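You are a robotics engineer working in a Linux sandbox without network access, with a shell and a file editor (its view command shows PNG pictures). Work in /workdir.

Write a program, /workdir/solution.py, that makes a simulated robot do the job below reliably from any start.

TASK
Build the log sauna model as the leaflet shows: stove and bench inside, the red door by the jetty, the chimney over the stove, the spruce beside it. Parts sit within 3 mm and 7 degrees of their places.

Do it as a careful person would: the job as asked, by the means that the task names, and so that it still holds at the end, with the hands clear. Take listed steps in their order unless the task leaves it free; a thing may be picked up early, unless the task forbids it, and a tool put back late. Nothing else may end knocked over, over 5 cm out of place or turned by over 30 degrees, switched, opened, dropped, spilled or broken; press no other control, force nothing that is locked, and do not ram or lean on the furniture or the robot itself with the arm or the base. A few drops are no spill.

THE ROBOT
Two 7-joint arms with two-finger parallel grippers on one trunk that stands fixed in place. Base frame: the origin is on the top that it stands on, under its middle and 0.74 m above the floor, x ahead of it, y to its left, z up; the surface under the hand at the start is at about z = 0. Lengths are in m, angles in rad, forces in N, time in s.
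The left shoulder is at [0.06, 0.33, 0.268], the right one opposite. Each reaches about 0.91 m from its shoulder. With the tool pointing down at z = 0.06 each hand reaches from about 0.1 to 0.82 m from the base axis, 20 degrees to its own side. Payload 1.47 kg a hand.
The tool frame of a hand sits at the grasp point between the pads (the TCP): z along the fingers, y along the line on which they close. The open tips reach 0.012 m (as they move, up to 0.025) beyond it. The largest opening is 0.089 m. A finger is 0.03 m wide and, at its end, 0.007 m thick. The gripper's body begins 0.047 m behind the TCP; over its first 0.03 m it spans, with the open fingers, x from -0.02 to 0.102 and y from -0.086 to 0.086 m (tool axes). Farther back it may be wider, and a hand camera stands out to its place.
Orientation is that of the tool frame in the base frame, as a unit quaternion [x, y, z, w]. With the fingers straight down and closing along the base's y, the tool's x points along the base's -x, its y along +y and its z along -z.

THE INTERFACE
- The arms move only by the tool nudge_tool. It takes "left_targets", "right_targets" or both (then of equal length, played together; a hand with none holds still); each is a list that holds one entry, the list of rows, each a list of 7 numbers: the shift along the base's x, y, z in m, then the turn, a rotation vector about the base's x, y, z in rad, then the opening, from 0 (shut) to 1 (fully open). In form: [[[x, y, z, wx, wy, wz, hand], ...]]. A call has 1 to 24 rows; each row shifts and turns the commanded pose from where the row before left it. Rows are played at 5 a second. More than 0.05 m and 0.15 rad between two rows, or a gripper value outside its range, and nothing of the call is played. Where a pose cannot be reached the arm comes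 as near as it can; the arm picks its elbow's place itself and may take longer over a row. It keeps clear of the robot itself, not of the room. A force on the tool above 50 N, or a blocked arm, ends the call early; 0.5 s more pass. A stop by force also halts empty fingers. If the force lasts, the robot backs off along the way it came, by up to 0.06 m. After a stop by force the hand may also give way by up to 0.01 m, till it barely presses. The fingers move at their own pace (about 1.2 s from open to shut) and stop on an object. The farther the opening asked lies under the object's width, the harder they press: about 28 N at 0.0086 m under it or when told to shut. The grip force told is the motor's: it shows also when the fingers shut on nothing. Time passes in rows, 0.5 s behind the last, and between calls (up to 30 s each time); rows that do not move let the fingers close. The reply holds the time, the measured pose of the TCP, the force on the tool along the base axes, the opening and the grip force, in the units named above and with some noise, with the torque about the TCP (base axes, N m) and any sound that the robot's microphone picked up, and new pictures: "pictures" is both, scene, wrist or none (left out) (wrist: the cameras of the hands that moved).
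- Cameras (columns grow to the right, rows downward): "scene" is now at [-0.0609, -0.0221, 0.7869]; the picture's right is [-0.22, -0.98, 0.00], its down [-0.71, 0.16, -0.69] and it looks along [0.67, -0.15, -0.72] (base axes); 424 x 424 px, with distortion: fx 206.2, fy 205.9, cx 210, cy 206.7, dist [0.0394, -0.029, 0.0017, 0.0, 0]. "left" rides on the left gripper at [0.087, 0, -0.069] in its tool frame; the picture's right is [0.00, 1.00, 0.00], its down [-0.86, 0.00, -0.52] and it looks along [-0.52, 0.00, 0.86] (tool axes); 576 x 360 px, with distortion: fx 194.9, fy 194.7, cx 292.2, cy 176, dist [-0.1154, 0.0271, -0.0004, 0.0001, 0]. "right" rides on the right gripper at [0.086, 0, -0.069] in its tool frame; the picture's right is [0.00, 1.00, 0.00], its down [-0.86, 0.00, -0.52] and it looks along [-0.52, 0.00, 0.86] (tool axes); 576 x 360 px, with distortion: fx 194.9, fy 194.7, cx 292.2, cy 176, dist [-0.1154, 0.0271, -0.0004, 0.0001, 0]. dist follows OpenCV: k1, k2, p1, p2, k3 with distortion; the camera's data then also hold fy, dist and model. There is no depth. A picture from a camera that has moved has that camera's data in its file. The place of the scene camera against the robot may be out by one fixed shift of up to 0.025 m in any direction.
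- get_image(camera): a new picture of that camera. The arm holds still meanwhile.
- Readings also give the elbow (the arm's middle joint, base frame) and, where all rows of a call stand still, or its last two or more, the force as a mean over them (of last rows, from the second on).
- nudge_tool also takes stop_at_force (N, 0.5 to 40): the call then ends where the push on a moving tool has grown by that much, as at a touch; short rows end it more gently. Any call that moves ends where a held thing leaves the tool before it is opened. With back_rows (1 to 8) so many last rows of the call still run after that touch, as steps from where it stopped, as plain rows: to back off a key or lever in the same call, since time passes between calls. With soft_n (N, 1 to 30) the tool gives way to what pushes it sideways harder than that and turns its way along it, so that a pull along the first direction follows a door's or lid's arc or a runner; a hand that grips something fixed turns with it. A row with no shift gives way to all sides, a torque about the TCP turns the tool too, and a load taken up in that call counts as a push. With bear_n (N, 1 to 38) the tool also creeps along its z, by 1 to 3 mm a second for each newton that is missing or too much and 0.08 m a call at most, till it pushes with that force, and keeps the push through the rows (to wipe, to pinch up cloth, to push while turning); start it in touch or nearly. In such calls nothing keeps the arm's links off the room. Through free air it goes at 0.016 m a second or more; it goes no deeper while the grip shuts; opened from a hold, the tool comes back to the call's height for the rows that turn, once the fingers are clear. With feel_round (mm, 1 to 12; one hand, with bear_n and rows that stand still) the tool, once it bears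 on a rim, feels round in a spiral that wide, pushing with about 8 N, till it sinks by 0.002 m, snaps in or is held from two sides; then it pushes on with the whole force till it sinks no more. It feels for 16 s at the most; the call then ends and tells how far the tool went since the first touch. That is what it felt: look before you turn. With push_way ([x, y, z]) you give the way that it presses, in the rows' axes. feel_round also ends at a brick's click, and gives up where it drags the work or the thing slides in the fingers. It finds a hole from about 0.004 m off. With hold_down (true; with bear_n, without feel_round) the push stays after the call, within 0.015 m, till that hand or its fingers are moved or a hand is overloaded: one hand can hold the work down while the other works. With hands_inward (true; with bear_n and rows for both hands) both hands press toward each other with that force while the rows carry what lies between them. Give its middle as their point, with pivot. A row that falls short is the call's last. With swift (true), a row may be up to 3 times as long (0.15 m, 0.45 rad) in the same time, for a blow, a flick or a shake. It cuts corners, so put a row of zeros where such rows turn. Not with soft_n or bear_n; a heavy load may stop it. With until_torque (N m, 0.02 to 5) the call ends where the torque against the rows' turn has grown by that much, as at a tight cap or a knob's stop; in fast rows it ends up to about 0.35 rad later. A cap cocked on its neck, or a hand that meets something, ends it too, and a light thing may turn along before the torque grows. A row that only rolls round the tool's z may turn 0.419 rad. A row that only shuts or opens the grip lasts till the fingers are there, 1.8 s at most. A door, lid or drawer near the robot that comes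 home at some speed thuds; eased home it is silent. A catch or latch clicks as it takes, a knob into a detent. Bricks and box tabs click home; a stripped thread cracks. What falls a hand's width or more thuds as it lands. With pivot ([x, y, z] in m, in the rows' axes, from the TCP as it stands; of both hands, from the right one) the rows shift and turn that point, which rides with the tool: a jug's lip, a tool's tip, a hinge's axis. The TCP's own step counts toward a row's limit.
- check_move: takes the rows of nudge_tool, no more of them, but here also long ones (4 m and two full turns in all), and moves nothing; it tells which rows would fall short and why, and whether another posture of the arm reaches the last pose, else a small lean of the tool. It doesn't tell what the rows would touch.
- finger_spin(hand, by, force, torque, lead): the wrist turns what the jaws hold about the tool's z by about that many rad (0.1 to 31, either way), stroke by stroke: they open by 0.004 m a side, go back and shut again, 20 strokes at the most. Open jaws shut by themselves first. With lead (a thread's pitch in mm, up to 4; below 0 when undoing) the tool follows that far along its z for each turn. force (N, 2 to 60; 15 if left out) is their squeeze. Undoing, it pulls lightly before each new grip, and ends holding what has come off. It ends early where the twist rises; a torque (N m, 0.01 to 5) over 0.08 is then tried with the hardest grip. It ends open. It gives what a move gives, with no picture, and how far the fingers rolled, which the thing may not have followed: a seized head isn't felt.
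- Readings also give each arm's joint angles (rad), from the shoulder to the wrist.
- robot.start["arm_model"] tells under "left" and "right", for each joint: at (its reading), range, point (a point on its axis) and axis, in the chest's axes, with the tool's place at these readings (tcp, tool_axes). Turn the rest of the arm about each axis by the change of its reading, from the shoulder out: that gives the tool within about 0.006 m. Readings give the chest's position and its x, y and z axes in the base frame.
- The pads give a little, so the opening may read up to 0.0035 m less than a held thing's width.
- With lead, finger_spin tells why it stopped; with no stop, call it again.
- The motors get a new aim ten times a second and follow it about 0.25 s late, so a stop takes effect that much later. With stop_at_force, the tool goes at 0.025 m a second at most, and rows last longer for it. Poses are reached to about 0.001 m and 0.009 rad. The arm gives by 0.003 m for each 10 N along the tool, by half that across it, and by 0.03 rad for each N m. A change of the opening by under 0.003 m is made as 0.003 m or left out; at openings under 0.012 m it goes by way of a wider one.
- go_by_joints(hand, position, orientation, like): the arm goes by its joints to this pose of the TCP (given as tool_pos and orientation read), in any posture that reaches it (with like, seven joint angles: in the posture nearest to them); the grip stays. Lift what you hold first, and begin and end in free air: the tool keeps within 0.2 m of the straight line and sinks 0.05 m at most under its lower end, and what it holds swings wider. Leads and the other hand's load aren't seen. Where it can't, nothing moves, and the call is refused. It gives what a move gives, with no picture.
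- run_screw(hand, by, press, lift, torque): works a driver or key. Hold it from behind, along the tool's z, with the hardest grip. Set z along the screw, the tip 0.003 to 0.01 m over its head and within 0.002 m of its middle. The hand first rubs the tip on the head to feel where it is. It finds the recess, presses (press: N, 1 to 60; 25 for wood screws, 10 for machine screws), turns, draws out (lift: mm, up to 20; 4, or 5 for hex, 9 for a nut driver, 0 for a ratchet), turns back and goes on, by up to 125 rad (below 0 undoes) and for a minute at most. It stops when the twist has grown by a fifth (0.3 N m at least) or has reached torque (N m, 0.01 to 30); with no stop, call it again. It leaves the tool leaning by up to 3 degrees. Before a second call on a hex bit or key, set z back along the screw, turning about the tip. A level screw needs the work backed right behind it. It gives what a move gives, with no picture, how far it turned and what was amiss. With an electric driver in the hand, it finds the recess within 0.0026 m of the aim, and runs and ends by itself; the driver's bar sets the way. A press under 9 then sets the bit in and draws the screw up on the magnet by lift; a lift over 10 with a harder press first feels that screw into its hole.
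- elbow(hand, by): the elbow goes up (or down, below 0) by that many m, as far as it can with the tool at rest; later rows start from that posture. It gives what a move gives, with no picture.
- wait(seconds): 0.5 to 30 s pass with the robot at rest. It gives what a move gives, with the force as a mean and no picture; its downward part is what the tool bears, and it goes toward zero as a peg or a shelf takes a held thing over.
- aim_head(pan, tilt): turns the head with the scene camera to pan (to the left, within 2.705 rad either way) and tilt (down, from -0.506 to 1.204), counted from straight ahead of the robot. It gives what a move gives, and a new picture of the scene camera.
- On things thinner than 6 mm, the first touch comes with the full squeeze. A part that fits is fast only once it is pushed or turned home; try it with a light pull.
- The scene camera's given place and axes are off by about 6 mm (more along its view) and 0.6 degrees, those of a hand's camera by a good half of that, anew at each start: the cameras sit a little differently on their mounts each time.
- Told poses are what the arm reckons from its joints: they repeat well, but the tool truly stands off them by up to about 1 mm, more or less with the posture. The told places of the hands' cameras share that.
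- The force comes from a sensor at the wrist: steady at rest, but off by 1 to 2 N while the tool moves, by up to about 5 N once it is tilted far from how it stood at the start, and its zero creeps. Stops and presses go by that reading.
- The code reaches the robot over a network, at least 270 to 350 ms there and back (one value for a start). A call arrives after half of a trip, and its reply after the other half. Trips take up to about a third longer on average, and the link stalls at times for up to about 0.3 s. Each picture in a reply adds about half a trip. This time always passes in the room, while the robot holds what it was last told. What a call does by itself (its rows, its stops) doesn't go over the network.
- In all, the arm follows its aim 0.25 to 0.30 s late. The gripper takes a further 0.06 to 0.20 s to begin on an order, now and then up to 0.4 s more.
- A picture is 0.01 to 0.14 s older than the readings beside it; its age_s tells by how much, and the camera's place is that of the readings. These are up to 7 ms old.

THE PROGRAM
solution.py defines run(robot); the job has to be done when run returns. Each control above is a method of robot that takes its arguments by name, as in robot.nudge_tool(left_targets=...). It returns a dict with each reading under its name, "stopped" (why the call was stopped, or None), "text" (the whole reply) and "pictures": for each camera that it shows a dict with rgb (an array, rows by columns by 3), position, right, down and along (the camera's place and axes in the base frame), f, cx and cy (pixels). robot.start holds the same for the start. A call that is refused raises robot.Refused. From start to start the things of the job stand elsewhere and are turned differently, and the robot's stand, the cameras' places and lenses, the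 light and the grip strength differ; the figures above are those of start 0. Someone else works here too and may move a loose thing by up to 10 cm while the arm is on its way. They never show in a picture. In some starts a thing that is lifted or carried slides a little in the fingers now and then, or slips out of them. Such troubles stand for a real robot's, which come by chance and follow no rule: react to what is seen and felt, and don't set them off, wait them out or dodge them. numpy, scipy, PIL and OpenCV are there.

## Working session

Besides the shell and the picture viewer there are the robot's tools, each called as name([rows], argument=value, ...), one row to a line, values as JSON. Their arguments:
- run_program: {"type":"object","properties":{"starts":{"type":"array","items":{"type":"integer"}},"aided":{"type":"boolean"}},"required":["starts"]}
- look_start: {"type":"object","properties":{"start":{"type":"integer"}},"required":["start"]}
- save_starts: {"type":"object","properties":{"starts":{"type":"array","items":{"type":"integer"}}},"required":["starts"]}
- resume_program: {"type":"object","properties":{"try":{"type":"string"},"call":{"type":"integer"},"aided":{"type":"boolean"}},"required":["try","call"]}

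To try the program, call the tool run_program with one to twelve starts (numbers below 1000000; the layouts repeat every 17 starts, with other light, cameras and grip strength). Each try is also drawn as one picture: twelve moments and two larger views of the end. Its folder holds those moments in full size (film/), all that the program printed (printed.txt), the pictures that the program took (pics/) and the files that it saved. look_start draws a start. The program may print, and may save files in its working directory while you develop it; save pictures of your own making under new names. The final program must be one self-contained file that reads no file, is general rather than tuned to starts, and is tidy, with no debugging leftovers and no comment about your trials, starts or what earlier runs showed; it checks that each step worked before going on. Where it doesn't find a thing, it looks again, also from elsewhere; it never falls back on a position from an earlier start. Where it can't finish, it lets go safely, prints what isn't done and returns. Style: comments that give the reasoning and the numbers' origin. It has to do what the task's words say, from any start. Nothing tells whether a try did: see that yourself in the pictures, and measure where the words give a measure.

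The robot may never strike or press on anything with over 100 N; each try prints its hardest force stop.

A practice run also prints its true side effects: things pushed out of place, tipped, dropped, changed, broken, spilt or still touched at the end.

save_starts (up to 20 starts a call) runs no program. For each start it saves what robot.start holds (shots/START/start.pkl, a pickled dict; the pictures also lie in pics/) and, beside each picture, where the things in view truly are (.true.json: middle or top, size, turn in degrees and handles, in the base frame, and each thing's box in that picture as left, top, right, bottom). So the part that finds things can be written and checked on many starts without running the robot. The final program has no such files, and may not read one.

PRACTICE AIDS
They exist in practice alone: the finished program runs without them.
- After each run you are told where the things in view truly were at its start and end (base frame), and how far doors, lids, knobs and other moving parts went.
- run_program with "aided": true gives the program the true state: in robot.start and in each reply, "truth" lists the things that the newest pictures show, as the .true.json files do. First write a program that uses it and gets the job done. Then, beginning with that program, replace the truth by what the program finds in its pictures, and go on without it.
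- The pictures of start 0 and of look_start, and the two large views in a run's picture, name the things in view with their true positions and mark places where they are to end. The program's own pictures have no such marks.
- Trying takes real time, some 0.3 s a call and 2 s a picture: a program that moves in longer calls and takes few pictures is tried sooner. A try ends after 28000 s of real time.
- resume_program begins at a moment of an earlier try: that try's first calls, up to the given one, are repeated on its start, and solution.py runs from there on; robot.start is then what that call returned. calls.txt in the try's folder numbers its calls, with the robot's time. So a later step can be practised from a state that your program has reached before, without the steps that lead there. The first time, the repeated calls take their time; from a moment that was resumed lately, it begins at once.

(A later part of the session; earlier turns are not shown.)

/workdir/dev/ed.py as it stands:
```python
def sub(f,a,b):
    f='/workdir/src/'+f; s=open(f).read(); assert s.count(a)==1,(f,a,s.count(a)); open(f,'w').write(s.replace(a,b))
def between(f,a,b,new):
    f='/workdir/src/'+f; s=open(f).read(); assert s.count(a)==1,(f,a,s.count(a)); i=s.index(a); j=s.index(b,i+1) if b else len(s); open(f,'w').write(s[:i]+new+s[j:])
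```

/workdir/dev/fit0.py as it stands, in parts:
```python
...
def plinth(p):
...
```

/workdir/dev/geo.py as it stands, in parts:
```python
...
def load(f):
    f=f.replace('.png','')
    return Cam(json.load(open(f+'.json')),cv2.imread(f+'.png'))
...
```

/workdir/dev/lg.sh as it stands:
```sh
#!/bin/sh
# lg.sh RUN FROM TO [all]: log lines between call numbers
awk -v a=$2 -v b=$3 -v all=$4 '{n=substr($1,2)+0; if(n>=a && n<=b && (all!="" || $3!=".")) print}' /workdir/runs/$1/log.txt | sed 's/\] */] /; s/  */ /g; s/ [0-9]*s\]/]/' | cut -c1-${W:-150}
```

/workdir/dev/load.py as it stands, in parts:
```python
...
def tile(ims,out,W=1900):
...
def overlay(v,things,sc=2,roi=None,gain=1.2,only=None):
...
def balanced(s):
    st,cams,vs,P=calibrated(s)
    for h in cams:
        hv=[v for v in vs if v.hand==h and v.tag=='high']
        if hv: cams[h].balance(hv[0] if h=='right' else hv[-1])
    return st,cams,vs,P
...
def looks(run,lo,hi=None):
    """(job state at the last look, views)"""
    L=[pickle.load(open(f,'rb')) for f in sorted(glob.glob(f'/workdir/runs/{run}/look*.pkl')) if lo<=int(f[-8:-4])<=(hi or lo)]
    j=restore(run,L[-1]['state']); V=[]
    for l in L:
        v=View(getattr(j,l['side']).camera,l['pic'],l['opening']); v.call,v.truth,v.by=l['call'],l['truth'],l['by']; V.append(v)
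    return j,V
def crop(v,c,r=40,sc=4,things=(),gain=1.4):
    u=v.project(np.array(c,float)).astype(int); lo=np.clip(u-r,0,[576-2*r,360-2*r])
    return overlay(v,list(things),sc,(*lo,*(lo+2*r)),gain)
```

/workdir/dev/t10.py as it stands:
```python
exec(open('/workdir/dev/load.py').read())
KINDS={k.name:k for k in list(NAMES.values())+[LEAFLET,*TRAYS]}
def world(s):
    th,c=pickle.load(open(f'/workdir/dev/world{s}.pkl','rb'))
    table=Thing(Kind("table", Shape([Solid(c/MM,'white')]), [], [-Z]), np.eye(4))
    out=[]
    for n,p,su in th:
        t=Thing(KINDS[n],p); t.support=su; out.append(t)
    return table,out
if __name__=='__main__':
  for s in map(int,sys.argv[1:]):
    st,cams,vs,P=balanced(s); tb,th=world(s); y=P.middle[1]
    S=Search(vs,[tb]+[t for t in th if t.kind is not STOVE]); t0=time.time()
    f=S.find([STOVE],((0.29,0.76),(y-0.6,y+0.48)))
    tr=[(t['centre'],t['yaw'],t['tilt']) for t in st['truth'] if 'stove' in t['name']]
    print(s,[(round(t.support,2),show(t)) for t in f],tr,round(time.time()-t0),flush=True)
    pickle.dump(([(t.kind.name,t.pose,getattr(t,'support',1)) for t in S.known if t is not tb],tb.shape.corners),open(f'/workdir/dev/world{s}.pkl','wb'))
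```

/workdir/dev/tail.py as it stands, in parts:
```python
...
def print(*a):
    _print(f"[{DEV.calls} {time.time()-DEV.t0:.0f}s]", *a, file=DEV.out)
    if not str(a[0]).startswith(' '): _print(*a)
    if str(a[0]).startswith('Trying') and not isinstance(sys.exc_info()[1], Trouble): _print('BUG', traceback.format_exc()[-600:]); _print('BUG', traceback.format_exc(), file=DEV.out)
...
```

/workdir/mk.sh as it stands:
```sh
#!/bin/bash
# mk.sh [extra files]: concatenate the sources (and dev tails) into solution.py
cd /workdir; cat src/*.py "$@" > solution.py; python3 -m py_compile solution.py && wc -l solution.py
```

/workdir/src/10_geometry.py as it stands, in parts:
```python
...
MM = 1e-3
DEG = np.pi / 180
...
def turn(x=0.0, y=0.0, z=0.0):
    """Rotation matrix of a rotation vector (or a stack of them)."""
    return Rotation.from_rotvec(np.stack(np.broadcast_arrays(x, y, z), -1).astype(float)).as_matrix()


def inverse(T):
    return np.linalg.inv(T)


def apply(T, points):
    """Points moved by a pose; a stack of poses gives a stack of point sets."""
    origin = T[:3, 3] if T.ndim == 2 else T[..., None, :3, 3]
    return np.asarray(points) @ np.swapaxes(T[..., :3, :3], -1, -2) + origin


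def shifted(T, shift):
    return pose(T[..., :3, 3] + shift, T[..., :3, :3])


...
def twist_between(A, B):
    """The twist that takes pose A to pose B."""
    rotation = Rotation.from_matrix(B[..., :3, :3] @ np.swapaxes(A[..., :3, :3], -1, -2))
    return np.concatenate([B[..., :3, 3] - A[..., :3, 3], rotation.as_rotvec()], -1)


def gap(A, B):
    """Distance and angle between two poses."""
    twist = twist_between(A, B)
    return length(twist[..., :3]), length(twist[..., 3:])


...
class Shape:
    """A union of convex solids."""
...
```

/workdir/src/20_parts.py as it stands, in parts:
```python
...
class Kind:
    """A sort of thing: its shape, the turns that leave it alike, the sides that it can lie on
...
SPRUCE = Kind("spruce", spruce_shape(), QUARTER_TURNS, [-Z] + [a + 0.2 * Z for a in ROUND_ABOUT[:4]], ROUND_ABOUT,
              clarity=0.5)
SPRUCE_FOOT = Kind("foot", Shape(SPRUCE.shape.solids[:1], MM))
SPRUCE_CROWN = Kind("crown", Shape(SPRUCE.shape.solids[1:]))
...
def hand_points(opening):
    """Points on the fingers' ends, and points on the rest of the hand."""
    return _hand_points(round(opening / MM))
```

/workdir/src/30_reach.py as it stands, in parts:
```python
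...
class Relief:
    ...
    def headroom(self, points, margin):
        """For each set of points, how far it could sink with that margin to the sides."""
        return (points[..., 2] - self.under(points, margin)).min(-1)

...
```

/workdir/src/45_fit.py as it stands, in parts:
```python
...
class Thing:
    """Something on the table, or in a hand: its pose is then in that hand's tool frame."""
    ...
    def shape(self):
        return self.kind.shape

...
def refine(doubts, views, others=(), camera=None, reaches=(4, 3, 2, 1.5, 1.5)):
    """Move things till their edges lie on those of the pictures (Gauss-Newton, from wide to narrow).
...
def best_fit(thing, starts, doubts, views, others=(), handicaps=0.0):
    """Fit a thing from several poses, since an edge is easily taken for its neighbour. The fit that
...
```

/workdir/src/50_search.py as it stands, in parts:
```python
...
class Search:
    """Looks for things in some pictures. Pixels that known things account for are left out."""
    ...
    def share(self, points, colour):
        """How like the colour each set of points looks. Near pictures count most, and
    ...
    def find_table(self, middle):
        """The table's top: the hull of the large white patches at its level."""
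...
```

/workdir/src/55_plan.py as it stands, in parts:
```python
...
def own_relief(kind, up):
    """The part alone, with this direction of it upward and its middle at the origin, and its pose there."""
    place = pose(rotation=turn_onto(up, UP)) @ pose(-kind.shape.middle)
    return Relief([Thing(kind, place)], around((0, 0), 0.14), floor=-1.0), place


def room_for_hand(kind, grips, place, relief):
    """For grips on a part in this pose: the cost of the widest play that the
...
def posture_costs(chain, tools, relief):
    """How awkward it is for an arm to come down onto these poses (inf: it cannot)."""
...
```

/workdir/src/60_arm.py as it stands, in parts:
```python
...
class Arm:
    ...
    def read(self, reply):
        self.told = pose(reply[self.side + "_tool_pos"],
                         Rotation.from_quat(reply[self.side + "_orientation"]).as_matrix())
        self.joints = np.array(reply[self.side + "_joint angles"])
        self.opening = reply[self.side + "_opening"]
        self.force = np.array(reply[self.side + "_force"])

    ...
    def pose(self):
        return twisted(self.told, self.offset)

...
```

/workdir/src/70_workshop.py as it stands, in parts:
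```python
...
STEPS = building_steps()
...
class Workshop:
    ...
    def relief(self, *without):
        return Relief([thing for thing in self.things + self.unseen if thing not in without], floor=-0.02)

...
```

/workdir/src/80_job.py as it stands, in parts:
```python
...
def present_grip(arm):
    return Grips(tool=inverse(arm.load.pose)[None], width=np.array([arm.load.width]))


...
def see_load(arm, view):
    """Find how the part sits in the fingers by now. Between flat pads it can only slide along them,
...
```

```bash
cd /workdir && W=140 dev/lg.sh 020_start39 355 420 | grep -v " way " | head; ls runs/020_start39/film | head -20; cat > dev/t9.py <<'E'
__name__='x'; exec(open('/workdir/dev/t10.py').read())
j,V=looks('020_start39',354,366)
for v in V:
    print(v.call,v.by,[(t['name'],t['centre'],t['yaw'],t['tilt']) for t in v.truth if 'short' in t['name']])
print([ (t.kind.name,t.shape.low.round(2),t.shape.high.round(2)) for t in j.fixtures[:1]])
tile([overlay(v,[],1) for v in V[:6]],'v/a.png')
E
python3 dev/t9.py | cut -c1-330
```

```text
[355] Trying again, since the short log has slipped out of the fingers.
[355] == step 5 short log 1
[355] unload left short log True False
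[355] find_near short log [ 563. -299. 0.]
[365] note find_near short log [521, -299, 16] yaw 94 tilt 90 s0.59
[365] sweep; missing 1 ['short log']
[386] note find_missing short log [532, -178, 57] yaw 6 tilt 90 s0.16
[386] examine short log [532, -178, 57] yaw 6 tilt 90 s0.16
[392] confirm False short log [532, -178, 57] yaw 6 tilt 90 s0.11 [0. 0. 0. 0. 0. 0.] 0
[392] find_near short log [ 532. -178. 57.]
00_0s.png
01_52s.png
02_141s.png
03_200s.png
04_323s.png
05_500s.png
06_770s.png
07_1006s.png
08_1239s.png
09_1458s.png
10_1797s.png
11_2145s.png
354 take [('short log', [0.27, -0.72, -0.733], 172.0, 90), ('short log', [0.607, -0.326, 0.019], 90.0, 0), ('short log', [0.562, -0.326, 0.064], 90.0, 0), ('short log', [0.53, -0.182, 0.041], 179.0, 0)]
358 look_at [('short log', [0.27, -0.72, -0.733], 172.0, 90), ('short log', [0.607, -0.326, 0.019], 90.0, 0), ('short log', [0.521, -0.299, 0.016], 94.0, 90), ('short log', [0.53, -0.182, 0.041], 179.0, 0)]
360 look_at [('short log', [0.27, -0.72, -0.733], 172.0, 90), ('short log', [0.607, -0.326, 0.019], 90.0, 0), ('short log', [0.521, -0.299, 0.016], 94.0, 90), ('short log', [0.53, -0.182, 0.041], 179.0, 0)]
365 look_at [('short log', [0.27, -0.72, -0.733], 172.0, 90), ('short log', [0.607, -0.326, 0.019], 90.0, 0), ('short log', [0.521, -0.299, 0.016], 94.0, 90), ('short log', [0.53, -0.182, 0.041], 179.0, 0)]
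[('table', array([ 0.2 , -0.92, -0.  ]), array([0.78, 0.8 , 0.  ]))]
```

```bash
cd /workdir && W=150 dev/lg.sh 020_start39 236 343 | grep -v " way " | head -40; cat > dev/t9.py <<'E'
__name__='x'; exec(open('/workdir/dev/t10.py').read())
last=None
for f in sorted(glob.glob('runs/020_start39/look*.pkl')):
    l=pickle.load(open(f,'rb'))
    if 225<l['call']<350:
        s=[(t['centre'],t['yaw'],t['tilt']) for t in l['truth'] if 'short' in t['name'] and abs(t['centre'][1]+0.326)>0.002]
        if s!=last: print(l['call'],l['by'],s)
        last=s
E
python3 dev/t9.py | cut -c1-200
```

```text
[237] short -2.8 [ 0.5 -0.4 -2.8 -0.2 1.2 1.9] [-0.4 -0.4 -0.4]
[241] let go 0.11 [-0.7 -0.5 -0. -0.6 -0.9 25.9]
[241] examine short log [434, -709, 7] yaw 2 tilt 0 s0.11
[249] confirm False short log [434, -709, 7] yaw 2 tilt 0 s0.00 [0. 0. 0. 0. 0. 0.] 0
[249] find_near short log [ 434. -709. 7.]
[255] == step 4 short log 1
[255] sweep; missing 1 ['short log']
[276] note find_missing short log [529, -182, 38] yaw -1 tilt 0 s0.15
[276] examine short log [529, -182, 38] yaw -1 tilt 0 s0.15
[283] confirm False short log [529, -182, 38] yaw -1 tilt 0 s0.19 [0. 0. 0. 0. 0. 0.] 0
[283] find_near short log [ 529. -182. 38.]
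[287] sweep; missing 1 ['short log']
[310] note find_missing short log [529, -182, 39] yaw 179 tilt 0 s0.16
[310] examine short log [529, -182, 39] yaw 179 tilt 0 s0.16
[316] confirm False short log [529, -182, 39] yaw 179 tilt 0 s0.18 [0. 0. 0. 0. 0. 0.] 0
[316] find_near short log [ 529. -182. 39.]
[320] take left short log [515, -325, 18] yaw 90 tilt 0 s0.74 cost 5.9 final True handover False slant [30, 30] grip [29. -0. 30.] w 14
[323] confirm True short log [516, -326, 19] yaw 90 tilt 0 s0.83 [ 0.7 -1.3 0.2 -0.3 0. 3.3] 0
[330] load 0.96 [-0.2 -0.1 -0.1 -0.9 5.4 0.8] 14.1
[335] load 0.96 [-0.1 -0. -0.1 -0.6 5.4 1. ] 14.1
[335] plinth 0.96 [ 0.5 -1.4 -0. -0. 0. 0.7]
[339] short -0.4 [ 0.2 0.1 -0.4 4.4 -0.4 2.5] [0.2 0.6 1.4]
[343] let go 0.96 [ 0.1 -0.6 0.3 -0.2 4.1 5.5]
[343] == step 5 short log 0
[343] take left short log [562, -325, 18] yaw 90 tilt 0 s0.69 cost 4.8 final True handover False slant [30, 30] grip [28. -0. 28.] w 14
228 put [([0.529, -0.181, 0.087], 179.0, 1)]
233 put [([0.435, -0.709, 0.054], 0.0, 0)]
241 let_go [([0.27, -0.72, -0.733], 172.0, 90)]
335 put [([0.27, -0.72, -0.733], 172.0, 90), ([0.529, -0.181, 0.086], 179.0, 0)]
343 let_go [([0.27, -0.72, -0.733], 172.0, 90), ([0.53, -0.182, 0.041], 179.0, 0)]
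```

```bash
cd /workdir && sed -n '/def find_table/,$p' src/50_search.py; cat > dev/t9.py <<'E'
__name__='x'; exec(open('/workdir/dev/t10.py').read())
j,V=looks('020_start39',233,241); j2,V2=looks('020_start39',1,70)
print([v.call for v in V2],j.fixtures[0].shape.corners[::2].round(2).tolist())
tile([overlay(v,j.fixtures[:1],1) for v in V[:1]+[v for v in V2 if v.by=='look_down'][3:5]],'v/a.png')
E
python3 dev/t9.py | cut -c1-600
```

```text
    def find_table(self, middle):
        """The table's top: the hull of the large white patches at its level."""
        x, y = np.meshgrid(np.arange(-0.35, 0.5, 0.004) + middle[0], np.arange(-0.9, 0.9, 0.004) + middle[1])
        points = np.dstack([x, y, 0 * x]).reshape(-1, 3)
        white = (self.share(points[:, None], "white") > 0.5).reshape(x.shape).astype(np.uint8)
        _, patches, stats, _ = cv2.connectedComponentsWithStats(cv2.morphologyEx(white, cv2.MORPH_OPEN, np.ones((4, 4))))
        top = points[((patches > 0) & (stats[patches, cv2.CC_STAT_AREA] > 400)).ravel(), :2] / MM
        outline = cv2.approxPolyDP(cv2.convexHull(top.astype(np.float32)), 4, True)[:, 0]
        table = Thing(Kind("table", Shape([prism(outline, -1, 0, "white", axis=2)])), np.eye(4))
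        self.add(table)
        return table


[4, 6, 8, 10, 12, 14, 16, 18, 20, 22, 24, 26, 28, 33, 35, 37, 39, 41, 43, 46, 48, 50, 54, 58, 62, 66, 70] [[0.78, -0.92, -0.0], [0.78, -0.85, -0.0], [0.74, 0.75, -0.0], [0.43, 0.8, -0.0], [0.32, 0.8, -0.0], [0.2, 0.67, -0.0], [0.2, -0.68, -0.0], [0.63, -0.91, -0.0]]
```

View /workdir/v/a.png

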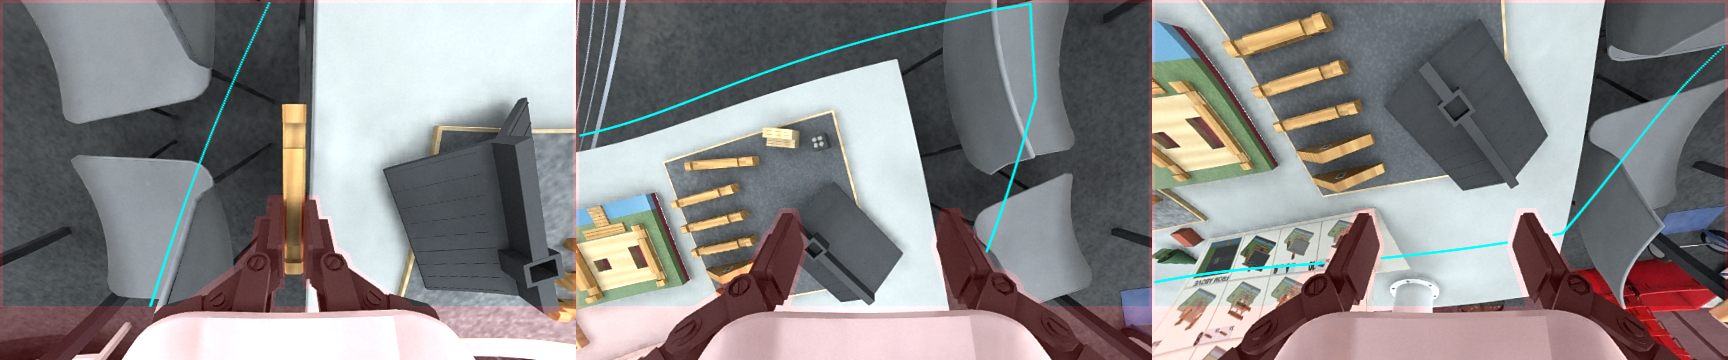

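```bash
cd /workdir && sed -n '/def share/,/def colour_match/p' src/50_search.py; cat > dev/t9.py <<'E'
__name__='x'; exec(open('/workdir/dev/t10.py').read())
ims=[]
def sets():
    for s in (17,18,19,20,22,23,24,26,28,29,32,33):
        st,cams,vs,P=balanced(s); yield s,vs,P
    for s in (39,43):
        j,V=looks(f'020_start{s}',10,50); yield s,[v for v in V if v.by=='look_down'][-9:],j.plinth
for s,vs,P in sets():
    middle=P.middle
    x, y = np.meshgrid(np.arange(-0.35, 0.5, 0.004) + middle[0], np.arange(-0.9, 0.9, 0.004) + middle[1],indexing='ij')
    points = np.dstack([x, y, 0 * x]).reshape(-1, 3)
    S=Search(vs,[P]); m=S.share(points[:,None],'white').reshape(x.shape)
    im=np.dstack([m>0.5,m>0.7,m>0.85]).astype(np.uint8)*255
    cv2.putText(im,str(s),(5,20),0,0.7,(0,255,0),2); ims.append(im)
from PIL import Image
ims+=[ims[0]*0]*2
Image.fromarray(np.vstack([np.hstack(ims[k:k+4]) for k in range(0,16,4)])).save('v/a.png')
E
python3 dev/t9.py | cut -c1-600
```

```text
    def share(self, points, colour):
        """How like the colour each set of points looks. Near pictures count most, and
        what no picture shows counts as a third."""
        points = points.astype(np.float32)
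        some = points[:, ::max(1, points.shape[1] // 2)]
        nearness = np.array([view.read(view.open_pixels, view.project(some)).any(1)
                             / length(some[:, 0] - view.pose[:3, 3]) ** 3 for view in self.views])
        nearness /= nearness.max(0) + 1e-9
        total, weight = np.full(len(points), 0.03), np.full(len(points), 0.1)
        for view, near in zip(self.views, nearness):
            chosen = np.flatnonzero(near > 0.25)
            pixels = view.project(points[chosen])
            free = view.read(self.free[view], pixels)
            total[chosen] += near[chosen] * np.where(free, view.read(view.likeness(colour), pixels), 0.1).mean(1)
            weight[chosen] += near[chosen] * np.where(free, 1, 0.3).mean(1)
        return total / weight

    def colour_match(self, kind, side, places, thinned=1):
```

View /workdir/v/a.png

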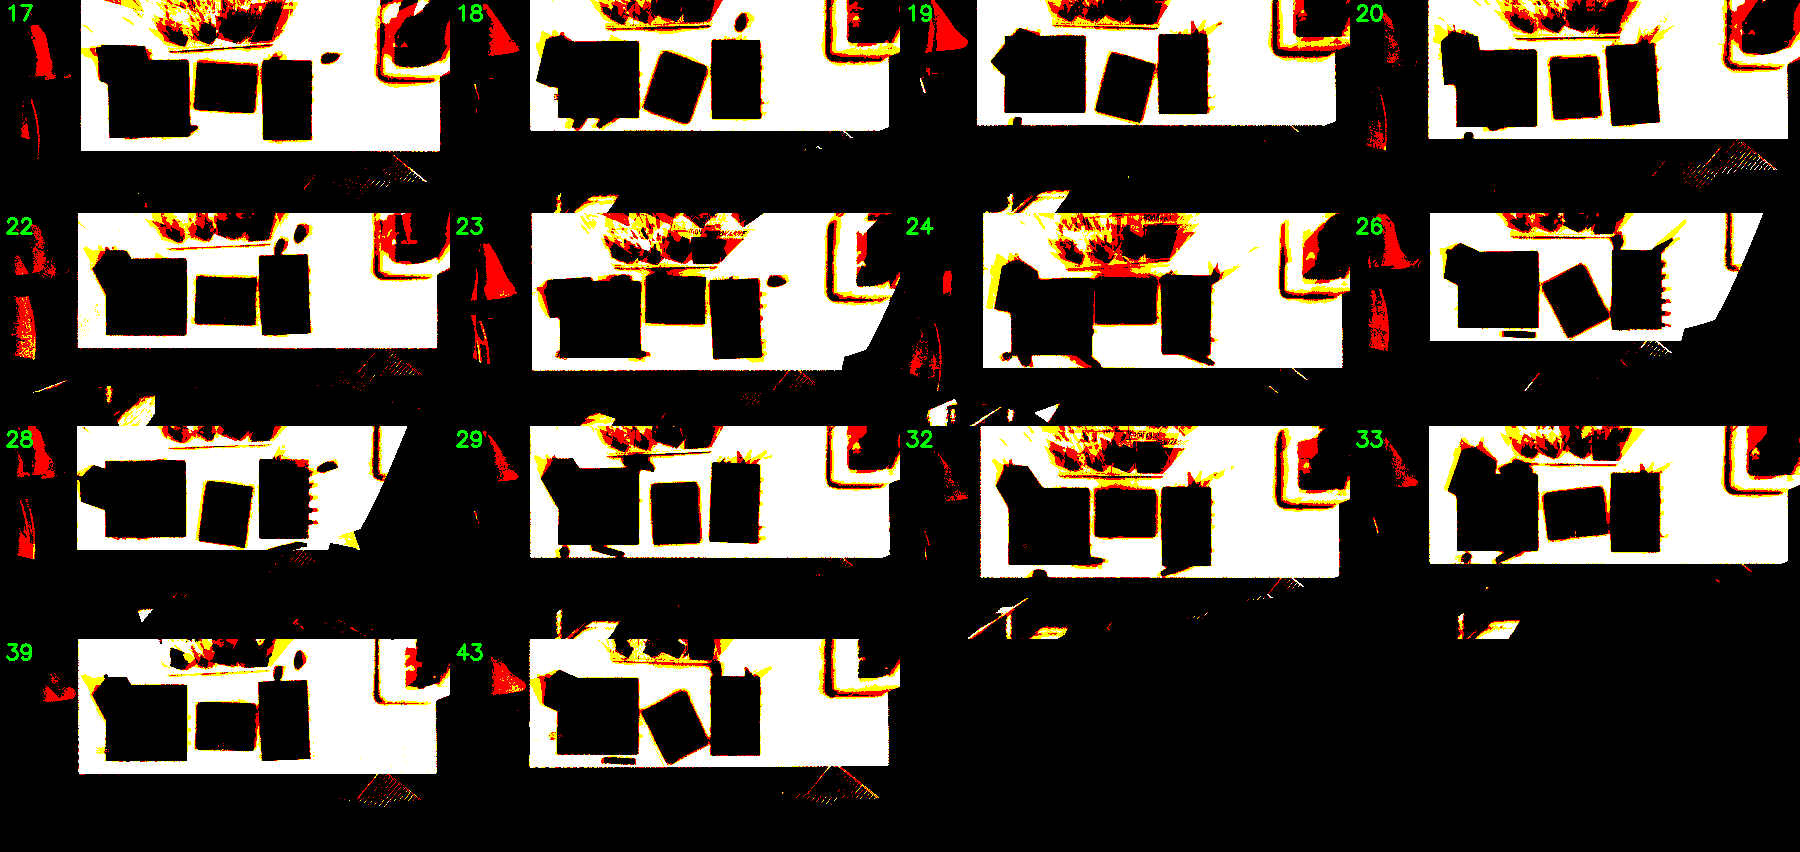

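```bash
cd /workdir && python3 - <<'E'
exec(open('/workdir/dev/ed.py').read())
between('50_search.py','    def find_table(','        outline = cv2.approx','''    def find_table(self, middle):
        """The table's top: the hull of the large white patches at its level that reach into the work area."""
        x, y = np.meshgrid(np.arange(-0.35, 0.5, 0.004) + middle[0], np.arange(-0.9, 0.9, 0.004) + middle[1])
        points = np.dstack([x, y, 0 * x]).reshape(-1, 3)
        # Pale chairs beside the table get up to 0.7.
        white = (self.share(points[:, None], "white") > 0.8).reshape(x.shape).astype(np.uint8)
        _, patches, stats, _ = cv2.connectedComponentsWithStats(cv2.morphologyEx(white, cv2.MORPH_OPEN, np.ones((4, 4))))
        within = np.isin(patches, patches[(np.abs(x - 0.52) < 0.2) & (np.abs(y - middle[1]) < 0.55)])
        top = points[((patches > 0) & within & (stats[patches, cv2.CC_STAT_AREA] > 200)).ravel(), :2] / MM
''')
E
./mk.sh; cat > dev/t9.py <<'E'
__name__='x'; exec(open('/workdir/dev/t10.py').read())
def sets():
    for s in (17,18,19,20,22,23,24,26,28,29,32,33):
        st,cams,vs,P=balanced(s); yield s,vs,P
    for s in (39,43,35,46):
        j,V=looks(f'020_start{s}',10,50); yield s,[v for v in V if v.by=='look_down'][-9:],j.plinth
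for s,vs,P in sets():
    t=Search(vs,[P]).find_table(P.middle); print(s,round(P.middle[1],2),t.shape.corners[t.shape.corners[:,2]>-1e-4][:,:2].round(2).tolist())
E
python3 dev/t9.py | sed 's/, / /g' | cut -c1-160; n=$(grep "no room for the hand" runs/020_start35/log.txt | head -1 | sed 's/\[\([0-9]*\).*/\1/'); W=150 dev/lg.sh 020_start35 $((n-18)) $((n+90)) | grep -v "way \|let go\|confirm"
```

```text
2333 solution.py
17 -0.16 [[0.74 0.7] [0.46 0.69] [0.14 0.46] [0.14 -0.73] [0.74 -0.73]]
18 -0.46 [[0.72 0.4] [0.46 0.4] [0.22 0.14] [0.22 -1.03] [0.74 -1.03] [0.74 0.36]]
19 -0.44 [[0.72 0.4] [0.46 0.4] [0.24 0.14] [0.24 -1.03] [0.74 -1.03] [0.74 0.36]]
20 -0.15 [[0.74 0.7] [0.41 0.75] [0.35 0.75] [0.19 0.45] [0.19 -0.73] [0.74 -0.73]]
22 -0.1 [[0.74 0.75] [0.42 0.8] [0.35 0.8] [0.2 0.49] [0.2 -0.68] [0.74 -0.68]]
23 -0.36 [[0.11 -0.93] [0.74 -0.93] [0.74 0.31] [0.65 0.41] [0.48 0.49] [0.46 0.49] [0.11 0.28]]
24 0.13 [[0.74 1.0] [0.39 1.03] [0.12 0.93] [0.12 -0.43] [0.74 -0.43]]
26 -0.16 [[0.48 0.49] [0.23 0.44] [0.23 -0.73] [0.74 -0.73] [0.74 0.27] [0.65 0.41]]
28 -0.14 [[0.48 0.49] [0.24 0.45] [0.24 -0.73] [0.74 -0.73] [0.74 0.27] [0.73 0.39]]
29 -0.46 [[0.73 0.4] [0.43 0.44] [0.36 0.44] [0.22 0.23] [0.22 -1.03] [0.74 -1.03] [0.74 0.38]]
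32 -0.46 [[0.73 0.4] [0.43 0.44] [0.39 0.44] [0.13 0.31] [0.13 -1.03] [0.74 -1.03] [0.74 0.38]]
33 -0.45 [[0.73 0.4] [0.46 0.4] [0.19 0.15] [0.19 -1.03] [0.74 -1.03] [0.74 0.38]]
39 -0.1 [[0.74 0.75] [0.43 0.8] [0.36 0.8] [0.2 0.67] [0.2 -0.68] [0.74 -0.68]]
43 -0.15 [[0.72 -0.73] [0.74 -0.73] [0.74 -0.7] [0.74 0.7] [0.45 0.7] [0.23 0.44] [0.23 -0.73]]
35 -0.46 [[0.22 -1.03] [0.74 -1.03] [0.74 0.4] [0.49 0.4] [0.22 0.12]]
46 -0.46 [[0.74 0.4] [0.45 0.4] [0.21 0.15] [0.21 -1.03] [0.74 -1.03]]
[647] foot 0.37 0.23 0.82 0.5
[647] load 0.42 [-0.6 -0. 0.4 -3. -7.4 0.1] 28.5
[651] foot 0.25 0.16 0.98 20.1
[651] load 0.38 [-0.2 0.1 0.2 2.4 -1.8 0.7] 28.5
[651] plinth 0.9 [ 0.2 -0.1 0. -0. -0. 1. ]
[655] short 9.3 [ 0.1 0.2 9.3 -5.9 1.1 -2.1] [ 0.7 -0.8 1. ]
[657] foot 0.63 0.22 0.99 0.9
[657] load 0.46 [ -3. -0. -1.1 -3. -102.3 -17.7] 28.5
[657] plinth 0.85 [ 0.1 -0.1 0. -0. 0. -0.3]
[657] Trying again, since there is no room for the hand as it holds the spruce now.
[657] == step 16 spruce 1
[657] unload right spruce False False
[661] foot 1.0 0.31 0.98 1.0
[661] load 0.63 [ -0. 0. 0.2 2.6 2.8 -19.3] 28.5
[665] short 2.2 [ 0.3 -0.5 2.2 -0. -5.8 5.9] [ 0.5 -0.5 0.8]
[669] == step 16 spruce 1
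[669] take right spruce [487, -32, 35] yaw 0 tilt 1 s0.60 cost 3.7 final True handover False slant [1, 0] grip [ 5. -0. 46.] w 28
[680] foot 1.0 0.26 0.99 -1.0
[680] load 0.6 [ -1.8 0.1 0.1 -2.9 -19.7 18.6] 28.5
[684] foot 0.68 0.22 0.98 0.0
[684] load 0.47 [ 0.1 -0. -0.3 -1.1 -8.8 -0.9] 28.5
[684] plinth 0.85 [-0.2 -0.2 0. 0. 0. 0.2]
[684] Trying again, since there is no room for the hand as it holds the spruce now.
[684] == step 16 spruce 2
[684] unload right spruce False False
[688] foot 1.0 0.29 0.98 -0.1
[688] load 0.6 [-0.3 -0. 0.3 1.6 2.2 1.1] 28.5
[692] short 0.7 [ 0.7 -0.5 0.7 -2.9 -1.6 -1.9] [ 0.7 -0.3 1.1]
[696] == step 16 spruce 2
[696] take right spruce [487, -32, 34] yaw -0 tilt 1 s0.58 cost 3.9 final True handover False slant [1, 0] grip [-0. 5. 46.] w 28
[707] foot 1.0 0.31 0.98 1.0
[707] load 0.54 [ -0.6 -0.1 0.7 -2.6 -15.3 -18.8] 28.8
[711] foot 0.71 0.23 0.98 0.4
[711] load 0.4 [-0.1 0. 0.1 0.4 -6.5 -6.7] 28.8
[711] plinth 0.86 [ 0.1 0.1 -0. -0. 0. -0.5]
[715] short 0.3 [ 0.5 -0.1 0.3 5. 3.1 -2.3] [ 0.5 -0.7 1.6]
[724] leaflet leaflet [184, -710, 130] yaw -13 tilt 0 s0.39
[724] slide_leaflet to leaflet [244, -532, 130] yaw 2 tilt 0 s0.00
[743] leaflet leaflet [231, -536, 130] yaw -1 tilt 0 s0.39
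[743] leaflet back 14 2.2
[747] plinth 1.0 [-0.1 0.2 0. -0. 0. 0.3]
[747] inspect roof 0.85 [-2.4 0.8 0.1 0.5 5.5 -1.1]
[747] inspect chimney 0.87 [ 0.9 0.5 0.4 -6. -3.6 -14.5]
[747] inspect spruce 0.86 [-0.2 -0.7 -0. -0.1 -4. -0.4]
```

```bash
cd /workdir && W=175 dev/lg.sh 020_start35 630 647 | grep "take"; cat > dev/t9.py <<'E'
__name__='x'; exec(open('/workdir/dev/t10.py').read())
for run,c,step in (('020_start39',228,4),('020_start35',657,16),('020_start35',684,16)):
    j,(v,)=looks(run,c); arm=j.right; p=arm.load
    try: see_load(arm,v)
    except Trouble: pass
    seats=j.plinth.pose@STEPS[step][1]@p.kind.symmetries; place=seats[gap(seats,arm.pose@p.pose)[1].argmin()]
    rel=j.relief(); tool=place@inverse(p.pose)
    print(room_for_hand(p.kind,present_grip(arm),place,rel),posture_costs(arm.chain,tool[None],rel))
    pads,rest=hand_points(p.width+3*MM)
    print([round(rel.headroom(apply(tool,pads),m)*1000) for m in (0,1,2,3)],[round(rel.headroom(apply(tool,rest),m)*1000) for m in (0,2,3,4,7,15)])
    own,op=own_relief(p.kind,tuple(place[2,:3].round(2))); t2=op@inverse(p.pose); print('own',own.headroom(apply(t2,pads),0),own.headroom(apply(t2,rest),3))
ims=[]
for c in (647,651,657):
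    j,(v,)=looks('020_start35',c); p=j.right.load; ims+= [crop(v,apply(j.right.pose,p.middle),45,4,[]),crop(v,apply(j.right.pose,p.middle),45,4,[p])]
tile(ims,'v/a.png',W=1100)
E
python3 dev/t9.py | cut -c1-160
```

```text
[633] take right spruce [487, -33, 33] yaw 61 tilt 0 s0.79 cost 6.7 final True handover False slant [0, 0] grip [ 5. -0. 46.] w 28
   load 0.95 [-0.   0.  -0.   0.5  1.2 -1.2] 14.1
(array([inf]), array([0.])) [0.14]
[14, 2, 2, 2] [42, 42, 42, 40, 40, 38]
own 1.0027481938188172 0.0667996921375668
   foot 0.63 0.22 0.99 0.9
   load 0.46 [  -3.    -0.    -1.1   -3.  -102.3  -17.7] 28.5
(array([inf]), array([0.])) [0.027]
[12, 12, 12, 12] [8, -8, -8, -22, -22, -59]
own 0.9863989474421503 0.03625538673430201
   foot 0.68 0.22 0.98 0.0
   load 0.47 [ 0.1 -0.  -0.3 -1.1 -8.8 -0.9] 28.5
(array([inf]), array([0.])) [0.002]
[13, 13, 13, 13] [15, 5, 5, 5, 5, -57]
own 0.9880400480873247 0.032636733265253876
```

View /workdir/v/a.png

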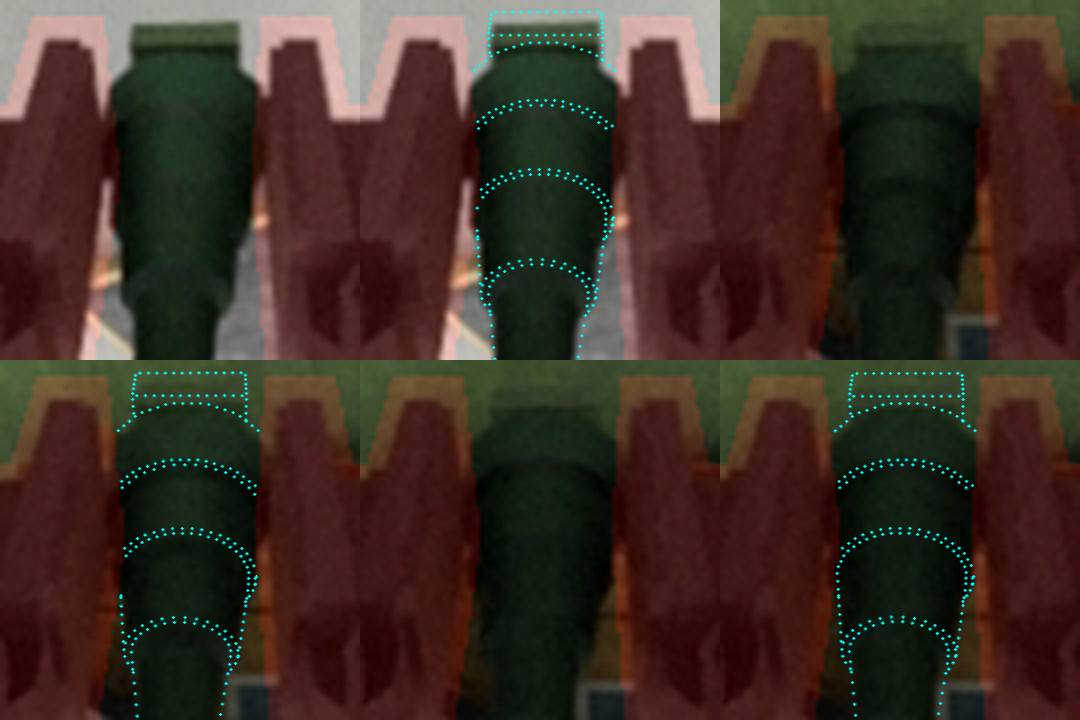

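```bash
cd /workdir && cat > dev/t9.py <<'E'
__name__='x'; exec(open('/workdir/dev/t10.py').read())
FULL=Kind('s',Shape(SPRUCE.shape.solids,MM))
ref=None
for run,cs in (('020_start35',(647,651,657,661)),('020_start35',(680,684,688)),('020_start35',(707,711))):
  ref=None
  for c in cs:
    j,(v,)=looks(run,c); p=j.right.load
    if ref is None: ref=p.pose
    res=[]
    piv=pose(apply(ref,[0,0,0.02]))
    for dx in (-4,-2,0,2):
      for dz in (-2,0,3):
        for th in (-12,-8,-4,0,4):
            t=Thing(SPRUCE,shifted(piv@pose(rotation=turn(y=th*DEG))@inverse(piv)@ref,[dx*MM,0,dz*MM]),True)
            a=best_fit(t,[t.pose],np.array([1*MM,.3*MM,1*MM,.5*DEG,2*DEG,.3*DEG]),[v])
            f=Thing(SPRUCE_FOOT,t.pose,True); af=refine({f:None},[v],[Thing(SPRUCE_CROWN,t.pose,True)],reaches=(1.5,1.5))[f]
            res.append((a,af,(t.pose[:3,3]-ref[:3,3])[[0,2]]*1000,twist_between(ref,t.pose)[4]/DEG))
    res.sort(key=lambda r:-r[0]-0.3*r[1]); print(c,' | '.join('%.2f %.2f x%.1f z%.1f th%.1f'%(a,af,*d,th) for a,af,d,th in res[:8:2]))
E
python3 dev/t9.py | cut -c1-160
```

```text
647 0.57 1.00 x-3.2 z0.5 th-2.6 | 0.56 1.00 x-2.9 z-0.4 th-3.9 | 0.54 1.00 x-3.2 z0.1 th-3.6 | 0.54 1.00 x-2.3 z-0.6 th-2.8
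651 0.47 0.72 x-1.7 z-1.8 th-4.7 | 0.45 0.74 x-3.1 z0.1 th-3.8 | 0.42 0.74 x-4.0 z2.4 th-1.0 | 0.42 0.73 x-3.9 z0.8 th-2.9
657 0.46 0.59 x-3.5 z-0.3 th-5.5 | 0.44 0.63 x-3.5 z-1.6 th-7.4 | 0.42 0.57 x-2.3 z-1.9 th-6.0 | 0.38 0.60 x-5.5 z2.3 th-5.3
661 0.64 0.99 x-3.2 z-0.9 th-6.2 | 0.63 0.99 x-3.9 z-0.6 th-6.6 | 0.60 0.99 x-4.2 z-0.0 th-6.8 | 0.58 1.00 x-4.9 z2.1 th-3.1
680 0.62 1.00 x-2.1 z-0.1 th-2.3 | 0.60 1.00 x-2.1 z0.5 th-0.8 | 0.60 0.98 x-2.1 z-0.4 th-2.3 | 0.59 1.00 x-1.4 z-1.2 th-3.1
684 0.48 0.65 x-0.1 z-2.3 th-3.8 | 0.45 0.67 x-1.7 z-0.1 th-1.0 | 0.44 0.66 x-2.4 z-0.2 th-3.6 | 0.44 0.60 x-1.8 z-1.5 th-3.4
688 0.61 1.00 x-1.4 z-1.0 th-2.9 | 0.61 1.00 x-1.5 z-0.4 th-1.2 | 0.60 1.00 x-2.1 z0.1 th-1.9 | 0.58 1.00 x-2.6 z1.9 th1.3
707 0.58 1.00 x-0.3 z-0.7 th-3.2 | 0.56 1.00 x0.3 z-1.5 th-3.9 | 0.56 1.00 x-0.5 z0.3 th-1.4 | 0.53 1.00 x-0.7 z0.8 th-0.5
711 0.43 0.68 x0.5 z-1.8 th-4.2 | 0.41 0.68 x-0.2 z-1.2 th-3.7 | 0.39 0.69 x-0.9 z-0.1 th-3.9 | 0.40 0.68 x-0.2 z-0.7 th-4.8
```

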